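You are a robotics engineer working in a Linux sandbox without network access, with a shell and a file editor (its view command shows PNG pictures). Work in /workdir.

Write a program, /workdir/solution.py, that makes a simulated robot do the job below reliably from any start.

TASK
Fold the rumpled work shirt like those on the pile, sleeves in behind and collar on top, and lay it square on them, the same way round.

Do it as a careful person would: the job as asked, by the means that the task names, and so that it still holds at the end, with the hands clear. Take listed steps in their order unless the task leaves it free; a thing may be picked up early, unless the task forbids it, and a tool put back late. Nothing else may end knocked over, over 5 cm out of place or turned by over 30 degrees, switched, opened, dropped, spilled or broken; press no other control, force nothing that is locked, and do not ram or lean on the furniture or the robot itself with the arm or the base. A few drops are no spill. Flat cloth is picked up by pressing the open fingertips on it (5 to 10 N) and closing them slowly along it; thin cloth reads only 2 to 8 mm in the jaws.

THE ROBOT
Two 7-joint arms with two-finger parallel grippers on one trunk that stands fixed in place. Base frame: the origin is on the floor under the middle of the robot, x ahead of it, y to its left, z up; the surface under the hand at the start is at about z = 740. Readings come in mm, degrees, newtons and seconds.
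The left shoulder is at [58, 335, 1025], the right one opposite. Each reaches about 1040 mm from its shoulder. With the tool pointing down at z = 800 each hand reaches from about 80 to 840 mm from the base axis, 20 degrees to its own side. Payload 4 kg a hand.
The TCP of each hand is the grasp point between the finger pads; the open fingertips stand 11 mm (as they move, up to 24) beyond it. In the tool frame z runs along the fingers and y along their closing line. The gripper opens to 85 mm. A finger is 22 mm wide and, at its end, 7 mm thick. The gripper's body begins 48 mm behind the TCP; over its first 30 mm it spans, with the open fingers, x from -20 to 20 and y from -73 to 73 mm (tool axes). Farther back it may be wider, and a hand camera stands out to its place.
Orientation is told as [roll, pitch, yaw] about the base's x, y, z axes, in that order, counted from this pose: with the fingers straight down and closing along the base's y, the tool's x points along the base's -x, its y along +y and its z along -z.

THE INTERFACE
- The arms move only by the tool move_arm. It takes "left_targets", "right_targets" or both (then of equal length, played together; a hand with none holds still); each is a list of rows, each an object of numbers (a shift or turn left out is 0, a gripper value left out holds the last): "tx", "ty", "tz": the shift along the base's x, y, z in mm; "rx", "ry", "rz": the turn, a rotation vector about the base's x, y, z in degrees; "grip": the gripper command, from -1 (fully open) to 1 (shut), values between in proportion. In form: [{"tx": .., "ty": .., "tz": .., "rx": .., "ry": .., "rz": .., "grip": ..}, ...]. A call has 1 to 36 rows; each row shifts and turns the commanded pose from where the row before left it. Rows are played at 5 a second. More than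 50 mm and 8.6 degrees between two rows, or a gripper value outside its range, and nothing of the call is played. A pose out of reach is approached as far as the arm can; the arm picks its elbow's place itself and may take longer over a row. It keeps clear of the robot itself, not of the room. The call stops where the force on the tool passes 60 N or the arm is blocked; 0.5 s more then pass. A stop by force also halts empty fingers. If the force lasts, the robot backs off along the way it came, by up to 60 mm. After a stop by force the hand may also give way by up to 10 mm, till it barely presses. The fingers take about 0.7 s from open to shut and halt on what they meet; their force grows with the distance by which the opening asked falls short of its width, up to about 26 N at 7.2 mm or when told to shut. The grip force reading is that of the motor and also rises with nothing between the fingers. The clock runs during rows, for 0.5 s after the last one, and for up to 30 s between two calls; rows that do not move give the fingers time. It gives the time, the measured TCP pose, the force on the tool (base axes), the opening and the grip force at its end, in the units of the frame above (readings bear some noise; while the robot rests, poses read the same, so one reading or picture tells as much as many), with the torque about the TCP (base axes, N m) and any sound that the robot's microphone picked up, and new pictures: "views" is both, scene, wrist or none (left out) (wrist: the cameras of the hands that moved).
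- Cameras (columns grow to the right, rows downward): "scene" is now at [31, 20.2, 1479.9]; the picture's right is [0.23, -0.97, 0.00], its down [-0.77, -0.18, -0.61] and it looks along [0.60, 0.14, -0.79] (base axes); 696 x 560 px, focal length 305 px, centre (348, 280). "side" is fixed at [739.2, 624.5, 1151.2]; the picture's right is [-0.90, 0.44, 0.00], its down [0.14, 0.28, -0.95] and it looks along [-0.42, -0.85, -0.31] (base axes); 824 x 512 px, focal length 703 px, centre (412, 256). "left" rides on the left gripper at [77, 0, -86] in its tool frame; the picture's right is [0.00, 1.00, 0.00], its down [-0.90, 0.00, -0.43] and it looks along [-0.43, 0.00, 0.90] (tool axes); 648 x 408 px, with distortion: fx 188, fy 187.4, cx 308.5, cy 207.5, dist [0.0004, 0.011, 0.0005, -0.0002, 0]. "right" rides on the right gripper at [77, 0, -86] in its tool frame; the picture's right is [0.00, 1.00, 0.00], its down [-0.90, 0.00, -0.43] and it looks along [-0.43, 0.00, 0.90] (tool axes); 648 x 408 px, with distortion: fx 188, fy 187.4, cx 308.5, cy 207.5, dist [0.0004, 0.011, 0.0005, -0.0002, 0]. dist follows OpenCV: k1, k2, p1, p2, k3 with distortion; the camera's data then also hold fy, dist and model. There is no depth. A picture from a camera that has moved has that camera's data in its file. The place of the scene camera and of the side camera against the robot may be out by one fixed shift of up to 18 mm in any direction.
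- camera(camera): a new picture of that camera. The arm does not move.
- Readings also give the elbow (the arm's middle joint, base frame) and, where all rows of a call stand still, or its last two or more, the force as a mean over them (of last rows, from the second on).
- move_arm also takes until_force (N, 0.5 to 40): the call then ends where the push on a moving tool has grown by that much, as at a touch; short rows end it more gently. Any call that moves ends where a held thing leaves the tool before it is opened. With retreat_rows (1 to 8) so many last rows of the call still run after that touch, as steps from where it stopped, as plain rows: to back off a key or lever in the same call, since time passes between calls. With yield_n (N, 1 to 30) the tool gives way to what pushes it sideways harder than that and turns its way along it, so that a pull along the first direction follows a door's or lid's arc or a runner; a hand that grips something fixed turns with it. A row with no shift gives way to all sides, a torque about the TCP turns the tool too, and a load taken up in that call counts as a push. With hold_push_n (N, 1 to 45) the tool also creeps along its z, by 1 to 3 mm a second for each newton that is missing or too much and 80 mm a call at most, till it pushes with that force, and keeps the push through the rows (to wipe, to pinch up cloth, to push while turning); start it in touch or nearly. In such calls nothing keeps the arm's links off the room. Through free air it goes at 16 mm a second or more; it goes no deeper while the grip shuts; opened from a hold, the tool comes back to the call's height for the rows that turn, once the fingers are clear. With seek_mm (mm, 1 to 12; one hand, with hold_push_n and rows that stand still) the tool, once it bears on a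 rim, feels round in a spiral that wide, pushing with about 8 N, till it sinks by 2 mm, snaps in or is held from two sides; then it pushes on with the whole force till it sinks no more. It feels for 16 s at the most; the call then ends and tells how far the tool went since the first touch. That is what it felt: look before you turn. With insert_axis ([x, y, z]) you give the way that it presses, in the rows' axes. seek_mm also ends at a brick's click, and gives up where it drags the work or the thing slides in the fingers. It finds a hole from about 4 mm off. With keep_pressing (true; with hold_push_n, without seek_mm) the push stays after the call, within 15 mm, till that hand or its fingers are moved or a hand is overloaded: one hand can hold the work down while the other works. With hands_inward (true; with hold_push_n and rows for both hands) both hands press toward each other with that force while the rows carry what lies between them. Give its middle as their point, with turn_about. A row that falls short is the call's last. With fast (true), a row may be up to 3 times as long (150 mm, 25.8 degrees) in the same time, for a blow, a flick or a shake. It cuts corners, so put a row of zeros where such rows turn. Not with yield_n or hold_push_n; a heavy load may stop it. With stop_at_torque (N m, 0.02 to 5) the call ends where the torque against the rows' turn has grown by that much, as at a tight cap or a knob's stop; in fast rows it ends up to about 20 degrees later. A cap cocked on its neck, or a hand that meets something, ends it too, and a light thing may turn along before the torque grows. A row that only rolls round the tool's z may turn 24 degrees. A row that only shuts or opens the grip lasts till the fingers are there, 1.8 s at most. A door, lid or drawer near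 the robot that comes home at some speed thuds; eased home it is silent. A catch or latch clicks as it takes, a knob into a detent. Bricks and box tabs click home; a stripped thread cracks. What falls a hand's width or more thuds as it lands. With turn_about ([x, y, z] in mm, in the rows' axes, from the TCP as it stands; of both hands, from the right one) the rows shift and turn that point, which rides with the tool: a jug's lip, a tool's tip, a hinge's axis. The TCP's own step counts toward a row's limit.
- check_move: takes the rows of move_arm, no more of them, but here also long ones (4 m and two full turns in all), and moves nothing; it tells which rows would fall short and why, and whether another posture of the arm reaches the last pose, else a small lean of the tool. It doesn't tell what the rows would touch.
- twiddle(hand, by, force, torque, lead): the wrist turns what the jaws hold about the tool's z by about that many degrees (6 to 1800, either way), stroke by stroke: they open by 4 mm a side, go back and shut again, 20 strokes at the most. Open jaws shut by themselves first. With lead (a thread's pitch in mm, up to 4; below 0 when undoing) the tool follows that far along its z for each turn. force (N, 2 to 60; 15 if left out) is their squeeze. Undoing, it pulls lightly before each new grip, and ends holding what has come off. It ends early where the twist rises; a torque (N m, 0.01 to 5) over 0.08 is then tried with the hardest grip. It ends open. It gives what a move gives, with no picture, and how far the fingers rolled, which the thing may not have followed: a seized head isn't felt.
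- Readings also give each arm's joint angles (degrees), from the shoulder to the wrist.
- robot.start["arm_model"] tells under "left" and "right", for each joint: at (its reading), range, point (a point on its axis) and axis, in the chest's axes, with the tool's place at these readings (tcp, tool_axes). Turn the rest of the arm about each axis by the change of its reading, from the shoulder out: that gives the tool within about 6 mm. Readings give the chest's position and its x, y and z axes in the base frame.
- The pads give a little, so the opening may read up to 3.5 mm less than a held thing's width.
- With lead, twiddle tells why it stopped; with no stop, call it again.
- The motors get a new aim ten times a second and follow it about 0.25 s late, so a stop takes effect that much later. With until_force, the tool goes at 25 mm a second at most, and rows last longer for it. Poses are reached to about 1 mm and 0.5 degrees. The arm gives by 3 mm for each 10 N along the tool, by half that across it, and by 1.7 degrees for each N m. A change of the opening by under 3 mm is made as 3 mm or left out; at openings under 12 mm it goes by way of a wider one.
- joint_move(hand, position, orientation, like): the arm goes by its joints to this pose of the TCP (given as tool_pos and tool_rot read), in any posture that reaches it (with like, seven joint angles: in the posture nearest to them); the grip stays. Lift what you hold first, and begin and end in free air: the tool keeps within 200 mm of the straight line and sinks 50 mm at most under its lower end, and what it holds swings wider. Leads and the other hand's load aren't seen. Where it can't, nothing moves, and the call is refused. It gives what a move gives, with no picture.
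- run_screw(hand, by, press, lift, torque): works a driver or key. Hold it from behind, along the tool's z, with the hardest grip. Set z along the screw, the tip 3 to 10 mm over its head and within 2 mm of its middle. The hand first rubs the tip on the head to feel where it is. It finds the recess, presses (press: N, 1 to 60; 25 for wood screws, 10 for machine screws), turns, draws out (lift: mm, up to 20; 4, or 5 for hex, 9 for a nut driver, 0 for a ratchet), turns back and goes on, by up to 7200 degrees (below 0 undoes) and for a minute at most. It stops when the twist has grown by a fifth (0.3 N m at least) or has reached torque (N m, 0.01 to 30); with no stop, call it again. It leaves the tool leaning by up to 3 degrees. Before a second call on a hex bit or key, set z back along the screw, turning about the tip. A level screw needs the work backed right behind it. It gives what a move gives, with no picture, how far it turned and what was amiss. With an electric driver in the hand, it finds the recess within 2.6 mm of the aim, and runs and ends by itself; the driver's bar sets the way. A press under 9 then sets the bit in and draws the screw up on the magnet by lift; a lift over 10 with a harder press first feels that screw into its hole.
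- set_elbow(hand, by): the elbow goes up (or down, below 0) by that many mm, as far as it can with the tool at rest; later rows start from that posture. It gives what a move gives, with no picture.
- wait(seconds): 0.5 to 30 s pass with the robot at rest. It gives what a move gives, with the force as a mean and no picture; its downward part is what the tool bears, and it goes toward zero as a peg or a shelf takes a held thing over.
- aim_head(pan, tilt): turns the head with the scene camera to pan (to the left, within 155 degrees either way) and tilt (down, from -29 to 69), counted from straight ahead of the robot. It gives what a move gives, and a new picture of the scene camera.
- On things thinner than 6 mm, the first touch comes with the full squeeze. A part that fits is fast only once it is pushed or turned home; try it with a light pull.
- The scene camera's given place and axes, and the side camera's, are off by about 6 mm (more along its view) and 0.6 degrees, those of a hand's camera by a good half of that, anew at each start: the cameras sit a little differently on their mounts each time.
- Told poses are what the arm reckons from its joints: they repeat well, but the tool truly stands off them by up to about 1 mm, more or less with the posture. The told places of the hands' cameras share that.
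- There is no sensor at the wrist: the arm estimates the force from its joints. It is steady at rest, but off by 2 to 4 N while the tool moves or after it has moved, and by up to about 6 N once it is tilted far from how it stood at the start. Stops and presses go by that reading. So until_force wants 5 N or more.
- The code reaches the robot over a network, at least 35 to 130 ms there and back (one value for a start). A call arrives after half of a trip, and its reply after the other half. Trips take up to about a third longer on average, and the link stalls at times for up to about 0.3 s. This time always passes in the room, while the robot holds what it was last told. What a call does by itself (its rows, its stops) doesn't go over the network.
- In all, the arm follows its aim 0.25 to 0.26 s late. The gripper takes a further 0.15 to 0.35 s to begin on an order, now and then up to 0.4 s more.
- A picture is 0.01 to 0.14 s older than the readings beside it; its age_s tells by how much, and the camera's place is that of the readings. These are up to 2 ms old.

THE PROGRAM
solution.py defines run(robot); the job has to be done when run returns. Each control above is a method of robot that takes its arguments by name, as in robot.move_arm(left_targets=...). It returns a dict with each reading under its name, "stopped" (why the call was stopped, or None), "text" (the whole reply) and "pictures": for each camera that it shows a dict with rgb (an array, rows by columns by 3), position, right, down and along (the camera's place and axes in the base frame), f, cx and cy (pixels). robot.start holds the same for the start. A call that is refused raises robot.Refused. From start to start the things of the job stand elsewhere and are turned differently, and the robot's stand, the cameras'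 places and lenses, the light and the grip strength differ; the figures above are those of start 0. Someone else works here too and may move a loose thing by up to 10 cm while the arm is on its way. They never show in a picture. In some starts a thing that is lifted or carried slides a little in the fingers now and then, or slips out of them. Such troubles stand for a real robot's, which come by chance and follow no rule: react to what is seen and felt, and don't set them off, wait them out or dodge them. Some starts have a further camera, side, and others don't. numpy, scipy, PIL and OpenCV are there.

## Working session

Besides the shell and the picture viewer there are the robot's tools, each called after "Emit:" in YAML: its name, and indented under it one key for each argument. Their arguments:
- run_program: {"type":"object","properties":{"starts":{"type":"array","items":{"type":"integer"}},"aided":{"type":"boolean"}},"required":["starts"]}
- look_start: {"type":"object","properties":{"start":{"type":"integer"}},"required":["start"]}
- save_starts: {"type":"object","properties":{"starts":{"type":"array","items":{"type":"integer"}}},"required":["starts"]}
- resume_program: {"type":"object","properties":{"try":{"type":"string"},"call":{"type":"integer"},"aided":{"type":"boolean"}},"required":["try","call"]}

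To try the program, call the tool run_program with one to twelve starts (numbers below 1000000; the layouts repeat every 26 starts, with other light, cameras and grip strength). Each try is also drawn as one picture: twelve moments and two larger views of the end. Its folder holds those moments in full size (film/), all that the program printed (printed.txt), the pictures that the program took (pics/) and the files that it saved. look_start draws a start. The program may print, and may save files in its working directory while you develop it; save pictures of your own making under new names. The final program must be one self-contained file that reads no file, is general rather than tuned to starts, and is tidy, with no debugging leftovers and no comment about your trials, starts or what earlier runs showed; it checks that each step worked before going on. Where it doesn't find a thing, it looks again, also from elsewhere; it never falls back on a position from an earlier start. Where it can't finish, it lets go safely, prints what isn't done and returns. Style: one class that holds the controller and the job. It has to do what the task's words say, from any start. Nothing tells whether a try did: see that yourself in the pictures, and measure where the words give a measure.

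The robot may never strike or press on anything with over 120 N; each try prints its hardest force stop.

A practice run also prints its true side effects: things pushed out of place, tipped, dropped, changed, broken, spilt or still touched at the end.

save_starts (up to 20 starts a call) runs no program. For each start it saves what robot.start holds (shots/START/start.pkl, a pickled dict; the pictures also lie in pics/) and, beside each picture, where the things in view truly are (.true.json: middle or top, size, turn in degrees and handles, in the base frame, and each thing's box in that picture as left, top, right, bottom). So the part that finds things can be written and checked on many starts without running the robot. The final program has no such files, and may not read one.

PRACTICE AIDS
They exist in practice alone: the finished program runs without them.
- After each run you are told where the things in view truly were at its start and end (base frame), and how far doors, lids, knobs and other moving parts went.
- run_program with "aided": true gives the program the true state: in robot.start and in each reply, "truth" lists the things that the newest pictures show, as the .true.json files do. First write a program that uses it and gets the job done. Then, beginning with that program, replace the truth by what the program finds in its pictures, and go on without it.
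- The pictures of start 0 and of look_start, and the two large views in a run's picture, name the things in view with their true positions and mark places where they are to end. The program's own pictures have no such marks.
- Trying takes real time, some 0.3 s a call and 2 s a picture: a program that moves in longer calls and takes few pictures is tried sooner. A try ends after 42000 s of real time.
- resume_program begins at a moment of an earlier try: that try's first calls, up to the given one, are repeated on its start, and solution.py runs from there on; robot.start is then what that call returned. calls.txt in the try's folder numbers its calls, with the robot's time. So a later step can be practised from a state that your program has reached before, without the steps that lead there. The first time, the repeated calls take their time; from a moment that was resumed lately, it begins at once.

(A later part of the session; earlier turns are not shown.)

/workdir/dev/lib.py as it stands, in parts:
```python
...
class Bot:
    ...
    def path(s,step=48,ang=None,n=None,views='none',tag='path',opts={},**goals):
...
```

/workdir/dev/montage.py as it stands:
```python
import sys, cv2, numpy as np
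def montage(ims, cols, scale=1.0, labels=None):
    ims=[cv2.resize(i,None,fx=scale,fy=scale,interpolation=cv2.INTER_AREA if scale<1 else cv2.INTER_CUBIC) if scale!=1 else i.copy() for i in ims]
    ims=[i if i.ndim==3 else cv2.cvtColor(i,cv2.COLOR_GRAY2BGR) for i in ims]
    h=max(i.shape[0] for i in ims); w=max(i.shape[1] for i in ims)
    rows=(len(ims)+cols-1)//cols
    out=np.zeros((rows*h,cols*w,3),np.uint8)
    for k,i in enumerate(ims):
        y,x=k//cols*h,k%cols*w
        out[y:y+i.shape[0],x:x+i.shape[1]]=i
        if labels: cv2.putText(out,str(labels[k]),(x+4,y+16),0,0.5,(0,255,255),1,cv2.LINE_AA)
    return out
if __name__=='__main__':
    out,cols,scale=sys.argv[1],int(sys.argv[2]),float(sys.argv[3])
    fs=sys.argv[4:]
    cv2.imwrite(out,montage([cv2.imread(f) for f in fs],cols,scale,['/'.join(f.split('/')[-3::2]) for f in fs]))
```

View /workdir/view/z.png

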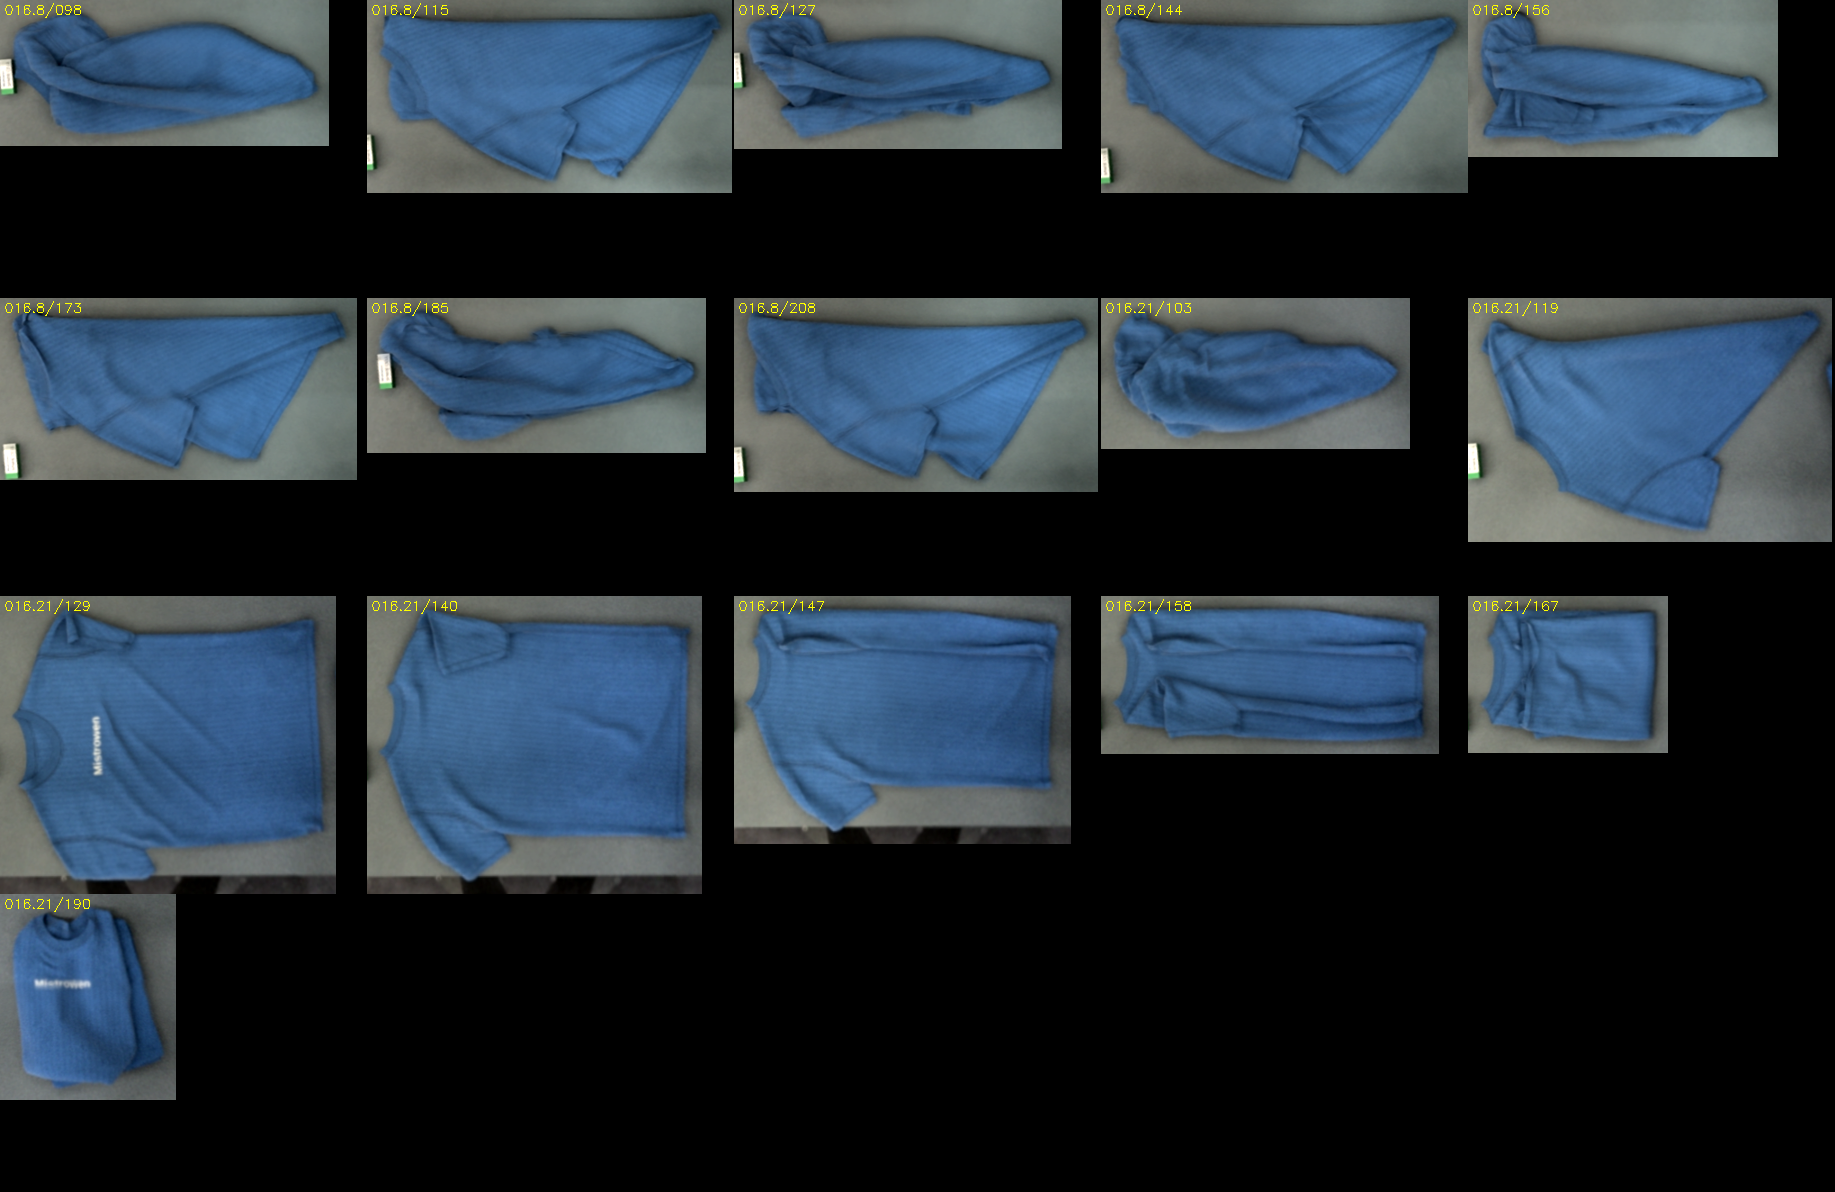

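```bash
cd /workdir; ls runs/016_start22/film; grep -n -E "^ *(110|111|112|137|138|139)\b" runs/016_start22/calls.txt | cut -c1-600; grep -E "^#(10[89]|11[0-3]|13[5-9]) " runs/016_start22/log.txt | cut -c1-250; grep -h -E "slide_pile|>> pile" runs/014_*/log.txt runs/015_*/log.txt | cut -c1-220 | head -60; ls runs/016_start22/pics | tail -40
```

```text
00_0s.png
01_30s.png
02_54s.png
03_72s.png
04_97s.png
05_121s.png
06_151s.png
07_178s.png
08_221s.png
09_262s.png
10_307s.png
11_347s.png
110:110 267.6 s move_arm
111:111 269.1 s set_elbow
112:112 274.9 s move_arm
137:137 334.6 s move_arm
138:138 336.1 s set_elbow
139:139 342.0 s move_arm
#108 [264.6|4232] approach<slide_pile(5) L[516, 172, 1075] w85.1 t0 F1 j3,7:-18,-24 R[731, -643, 1074] w64.5 t20 F1 j3,7:31,-66 
#109 [266.1|4234] raise_elbows<approach(0) L[516, 172, 1075] w85.1 t0 F1 j3,7:-18,-24 R[731, -643, 1074] w64.5 t21 F1 j3,7:16,-69  right hand out of reach, approached as far as the arm can: row 1
#110 [267.6|4237] approach<slide_pile(3) L[515, 172, 1075] w85.1 t0 F1 j3,7:-18,-24 R[635, -906, 852] w64.5 t30 F3 j3,7:21,-58 
#111 [269.1|4240] raise_elbows<approach(0) L[516, 172, 1075] w85.1 t0 F1 j3,7:-18,-24 R[633, -904, 842] w64.5 t29 F2 j3,7:9,-65  right hand out of reach, approached as far as the arm can: row 1
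#112 [274.9|4256] slide_pile<fetch_pile(26) L[516, 172, 1074] w85.1 t0 F1 j3,7:-20,-25 R[648, -485, 888] w64.5 t0 F1 j3,7:0,-83 
#113 [276.6|4259] park<locate_pile(1) L[441, 262, 1076] w85.1 t0 F0 j3,7:-18,-13 R[649, -485, 888] w64.5 t0 F1 j3,7:0,-83 
#135 [330.6|5104] approach<slide_pile(5) L[440, 254, 1074] w40.0 t0 F1 j3,7:-27,-17 R[517, -306, 1076] w64.5 t0 F0 j3,7:66,-73 
#136 [332.7|5108] raise_elbows<approach(0) L[440, 254, 1074] w40.0 t0 F1 j3,7:-27,-17 R[516, -306, 1075] w64.5 t0 F1 j3,7:27,-87  right hand out of reach, approached as far as the arm can: row 1
#137 [334.6|5112] approach<slide_pile(3) L[440, 254, 1074] w40.0 t0 F1 j3,7:-27,-17 R[663, -74, 842] w64.5 t14 F1 j3,7:25,-115 
#138 [336.1|5115] raise_elbows<approach(0) L[440, 254, 1074] w40.0 t0 F2 j3,7:-27,-17 R[663, -74, 843] w64.5 t14 F2 j3,7:6,-121  right hand out of reach, approached as far as the arm can: row 1
#139 [342.0|5253] slide_pile<return_pile(26) L[440, 254, 1074] w40.0 t0 F1 j3,7:-27,-17 R[652, -571, 890] w64.5 t14 F1 j3,7:6,-85 
   >> pile pose=[681.6, -660.1, 10.5] true=[[680.0, -651.0, 769.0, 11.0], [685.0, -651.0, 749.0, 8.0]]
   >> pile pose=[681.1, -660.0, 10.5] true=[[680.0, -651.0, 769.0, 11.0], [685.0, -651.0, 749.0, 8.0]]
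#11 [36.0|82] approach<slide_pile(4) L[707, 230, 1076] w85.1 t13 F0 j3,7:-2,-10 R[471, -642, 1073] w70.1 t0 F2 j3,7:52,-23 
#13 [39.1|88] approach<slide_pile(3) L[707, 230, 1077] w85.1 t13 F1 j3,7:-2,-10 R[673, -816, 842] w70.4 t22 F2 j3,7:31,-42 
#15 [45.6|106] slide_pile<run(22) L[707, 230, 1076] w85.1 t13 F1 j3,7:-2,-10 R[680, -550, 888] w70.1 t0 F2 j3,7:13,-55 
   >> pile pose=[667.9, -366.4, 12.6] true=[[667.0, -357.0, 769.0, 13.0], [670.0, -357.0, 749.0, 11.0]]
#18 [51.4|121] approach<slide_pile(4) L[707, 230, 1076] w85.1 t13 F0 j3,7:-2,-10 R[474, -359, 1075] w70.4 t0 F2 j3,7:53,-58 
#20 [55.0|129] approach<slide_pile(3) L[707, 230, 1076] w85.1 t13 F1 j3,7:-2,-10 R[653, -145, 844] w70.4 t14 F0 j3,7:32,-91 
#22 [62.4|153] slide_pile<run(22) L[707, 230, 1076] w85.1 t13 F2 j3,7:-2,-10 R[672, -469, 888] w70.1 t15 F1 j3,7:11,-74 
   >> pile pose=[681.3, -664.4, 12.0] true=[[681.0, -656.0, 769.0, 12.0], [684.0, -653.0, 749.0, 10.0]]
   >> pile pose=[611.8, -735.9, -5.6] true=[[615.0, -733.0, 769.0, -5.0], [619.0, -747.0, 749.0, -8.0]]
   >> pile pose=[613.6, -735.6, -5.1] true=[[615.0, -733.0, 769.0, -5.0], [619.0, -747.0, 749.0, -8.0]]
#11 [35.3|79] approach<slide_pile(5) L[707, 120, 1075] w85.1 t12 F2 j3,7:0,-18 R[471, -642, 1075] w70.4 t0 F1 j3,7:46,-41 
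#13 [38.6|86] approach<slide_pile(3) L[706, 120, 1076] w85.1 t12 F1 j3,7:0,-18 R[619, -879, 839] w70.4 t28 F3 j3,7:24,-61 
#15 [45.0|105] slide_pile<run(22) L[707, 120, 1075] w85.1 t12 F1 j3,7:0,-18 R[613, -623, 887] w69.9 t0 F1 j3,7:-3,-68 
   >> pile pose=[607.8, -431.8, -2.6] true=[[610.0, -430.0, 769.0, -2.0], [615.0, -438.0, 749.0, -5.0]]
#20 [54.4|128] approach<slide_pile(5) L[451, 250, 1074] w85.1 t0 F1 j3,7:-1,-11 R[708, -435, 1075] w70.4 t8 F0 j3,7:20,-78 
#22 [57.1|134] approach<slide_pile(3) L[450, 251, 1074] w85.1 t0 F1 j3,7:-1,-11 R[604, -210, 841] w70.4 t15 F1 j3,7:25,-105 
#24 [63.2|164] slide_pile<run(22) L[451, 250, 1074] w85.1 t0 F1 j3,7:-1,-11 R[610, -548, 890] w69.9 t15 F0 j3,7:17,-79 
   >> pile pose=[608.9, -735.3, -3.2] true=[[611.0, -732.0, 769.0, -3.0], [615.0, -741.0, 749.0, -6.0]]
   >> pile pose=[645.8, -753.3, -7.9] true=[[649.0, -758.0, 769.0, -8.0], [652.0, -768.0, 749.0, -11.0]]
   >> pile pose=[646.0, -753.6, -8.0] true=[[649.0, -758.0, 769.0, -8.0], [652.0, -768.0, 749.0, -11.0]]
   >> pile pose=[697.0, -653.5, -8.9] true=[[701.0, -650.0, 769.0, -9.0], [704.0, -659.0, 749.0, -12.0]]
   >> pile pose=[697.6, -653.7, -9.0] true=[[701.0, -650.0, 769.0, -9.0], [704.0, -659.0, 749.0, -12.0]]
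   >> pile pose=[573.9, -760.5, 19.5] true=[[574.0, -761.0, 769.0, 19.0], [578.0, -770.0, 749.0, 17.0]]
   >> pile pose=[574.4, -760.8, 19.5] true=[[574.0, -761.0, 769.0, 19.0], [578.0, -770.0, 749.0, 17.0]]
#11 [36.0|79] approach<slide_pile(4) L[680, 69, 1076] w85.2 t11 F1 j3,7:-1,-22 R[423, -642, 1075] w70.3 t0 F1 j3,7:55,-10 
#13 [39.0|85] approach<slide_pile(3) L[680, 69, 1075] w85.2 t11 F2 j3,7:-1,-22 R[563, -933, 843] w70.3 t17 F2 j3,7:29,-15 
#15 [45.7|105] slide_pile<run(21) L[680, 69, 1075] w85.2 t11 F2 j3,7:-1,-22 R[575, -698, 887] w70.1 t0 F1 j3,7:15,-28 
   >> pile pose=[557.7, -502.4, 21.4] true=[[557.0, -501.0, 769.0, 22.0], [561.0, -511.0, 749.0, 20.0]]
#18 [52.7|122] approach<slide_pile(4) L[680, 69, 1075] w85.2 t11 F2 j3,7:-1,-22 R[425, -500, 1075] w70.1 t0 F1 j3,7:57,-27 
#20 [56.2|130] approach<slide_pile(3) L[680, 69, 1075] w85.2 t11 F2 j3,7:-1,-22 R[535, -277, 842] w70.3 t14 F1 j3,7:33,-74 
#22 [63.6|162] slide_pile<run(21) L[680, 68, 1075] w85.2 t11 F1 j3,7:-1,-22 R[561, -565, 889] w70.1 t15 F2 j3,7:-3,-64 
   >> pile pose=[579.1, -754.5, 20.1] true=[[579.0, -755.0, 769.0, 20.0], [584.0, -761.0, 749.0, 19.0]]
   >> pile pose=[534.8, -707.4, 19.2] true=[[534.0, -708.0, 769.0, 20.0], [538.0, -718.0, 749.0, 17.0]]
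   >> pile pose=[534.9, -707.5, 19.3] true=[[534.0, -708.0, 769.0, 20.0], [538.0, -718.0, 749.0, 17.0]]
#12 [38.2|86] approach<slide_pile(4) L[647, 228, 1076] w85.1 t1 F1 j3,7:0,-10 R[370, -638, 1076] w70.4 t0 F1 j3,7:41,-13 
#14 [41.7|93] approach<slide_pile(3) L[647, 228, 1076] w85.1 t1 F1 j3,7:0,-10 R[531, -899, 843] w70.4 t6 F1 j3,7:19,-17 
#16 [47.3|111] slide_pile<run(21) L[647, 228, 1076] w85.1 t1 F1 j3,7:0,-10 R[534, -616, 887] w70.1 t0 F1 j3,7:19,-29 
   >> pile pose=[518.4, -417.9, 21.7] true=[[518.0, -419.0, 769.0, 22.0], [520.0, -429.0, 749.0, 20.0]]
#19 [54.0|129] approach<slide_pile(4) L[647, 228, 1076] w85.1 t1 F1 j3,7:0,-10 R[368, -420, 1075] w70.4 t0 F0 j3,7:5,-51 
#20 [55.7|133] approach<slide_pile(3) L[647, 228, 1076] w85.1 t1 F0 j3,7:0,-10 R[496, -193, 842] w70.4 t15 F1 j3,7:-3,-111 
#21 [60.7|151] slide_pile<run(22) L[647, 228, 1076] w85.1 t1 F2 j3,7:0,-10 R[524, -511, 891] w70.1 t14 F1 j3,7:-9,-73 
   >> pile pose=[542.3, -698.9, 20.5] true=[[542.0, -700.0, 769.0, 21.0], [545.0, -707.0, 749.0, 19.0]]
   >> pile pose=[681.1, -659.8, 10.7] true=[[680.0, -651.0, 769.0, 11.0], [685.0, -651.0, 749.0, 8.0]]
   >> pile pose=[460.7, -483.1, 9.7] true=[[457.0, -483.0, 769.0, 10.0], [462.0, -482.0, 749.0, 7.0]]
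   >> pile pose=[624.1, -586.4, 14.6] true=[[626.0, -584.0, 769.0, 15.0], [630.0, -588.0, 749.0, 12.0]]
   >> pile pose=[645.8, -753.7, -8.0] true=[[649.0, -758.0, 769.0, -8.0], [652.0, -768.0, 749.0, -11.0]]
   >> pile pose=[645.7, -753.7, -7.9] true=[[649.0, -758.0, 769.0, -8.0], [652.0, -768.0, 749.0, -11.0]]
#91 [243.0|2992] approach<slide_pile(5) L[517, 172, 1074] w85.1 t0 F1 j3,7:-20,-25 R[732, -640, 1075] w64.5 t21 F2 j3,7:41,-63 
#93 [245.6|2996] approach<slide_pile(3) L[517, 172, 1074] w85.1 t0 F1 j3,7:-20,-25 R[636, -898, 842] w64.5 t29 F2 j3,7:35,-54 
#95 [253.6|3014] slide_pile<fetch_pile(28) L[517, 172, 1074] w85.1 t0 F1 j3,7:-20,-25 R[645, -428, 889] w64.5 t0 F0 j3,7:8,-84 
   >> pile pose=[650.3, -232.3, -6.0] true=[[653.0, -235.0, 769.0, -6.0], [656.0, -246.0, 749.0, -8.0]]
   >> pile pose=[650.6, -238.0, -5.4] true=[[653.0, -235.0, 769.0, -6.0], [656.0, -246.0, 749.0, -8.0]]
   >> pile pose=[651.3, -236.7, -5.7] true=[[653.0, -235.0, 769.0, -6.0], [656.0, -246.0, 749.0, -8.0]]
#116 [303.4|3808] approach<slide_pile(5) L[451, 367, 1075] w36.3 t0 F1 j3,7:-17,1 R[732, -232, 1075] w64.0 t13 F1 j3,7:-35,67 
#118 [307.4|3816] approach<slide_pile(3) L[450, 367, 1075] w36.3 t0 F2 j3,7:-17,1 R[655, -15, 842] w64.0 t14 F1 j3,7:-13,53 
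#120 [314.9|3939] slide_pile<return_pile(28) L[451, 367, 1075] w36.3 t0 F1 j3,7:-17,1 R[649, -563, 891] w64.0 t15 F1 j3,7:-15,84 
   >> pile pose=[638.0, -745.9, -6.3] true=[[639.0, -747.0, 769.0, -7.0], [642.0, -757.0, 749.0, -9.0]]
   >> pile pose=[574.2, -760.7, 19.3] true=[[574.0, -761.0, 769.0, 19.0], [578.0, -770.0, 749.0, 17.0]]
126_right.json
126_right.png
127_right.json
127_right.png
137_right.json
137_right.png
138_right.json
138_right.png
147_left.json
147_left.png
147_right.json
147_right.png
147_scene.json
147_scene.png
148_left.json
148_left.png
148_right.json
148_right.png
148_scene.json
148_scene.png
149_left.json
149_left.png
149_right.json
149_right.png
149_scene.json
149_scene.png
152_right.json
152_right.png
153_right.json
153_right.png
155_scene.json
155_scene.png
156_right.json
156_right.png
157_right.json
157_right.png
165_right.json
165_right.png
166_right.json
166_right.png
```

```bash
cd /workdir; cat dev/pics.py; for s in 1 11 22; do ls runs/016_start$s/pics | grep scene.png | tail -5 | tr '\n' ' '; echo; done; python3 - <<'E'
import glob,cv2,numpy as np,sys
sys.path.insert(0,'/workdir/dev'); from montage import montage
ims=[]
for s in (1,11,22):
    fs=sorted(glob.glob(f'/workdir/runs/016_start{s}/pics/*scene.png'))[-4:]
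    for f in fs:
        im=cv2.imread(f); im=im[60:460,230:690].copy(); cv2.putText(im,f[-20:],(4,14),0,.5,(0,255,255),1); ims.append(im)
cv2.imwrite('/workdir/view/z.png',montage(ims,4))
E
```

```text
# usage: pics.py out cols scale cam crop(x0,y0,x1,y1|-) run...   : all pictures of a camera (after start) in the runs
import sys,glob,cv2; sys.path.insert(0,'/workdir/dev')
from montage import montage
out,cols,scale,cam,crop=sys.argv[1:6]
ims=[];lab=[]
for r in sys.argv[6:]:
    for f in sorted(glob.glob(f'/workdir/runs/{r}/pics/*_{cam}.png') if '/' not in r else glob.glob('/workdir/runs/'+r.replace('/','/pics/')+'*.png')):
        if '/000_' in f: continue
        im=cv2.imread(f)
        if crop!='-': x0,y0,x1,y1=map(int,crop.split(',')); im=im[y0:y1,x0:x1]
        ims.append(im); lab.append(f.split('/')[3].replace('_start','/')+' '+f.split('/')[-1][:-4])
cv2.imwrite('/workdir/view/'+out+'.png',montage(ims,int(cols),float(scale),lab))
159_scene.png 160_scene.png 161_scene.png 162_scene.png 169_scene.png 
123_scene.png 124_scene.png 125_scene.png 126_scene.png 132_scene.png 
121_scene.png 147_scene.png 148_scene.png 149_scene.png 155_scene.png 
```

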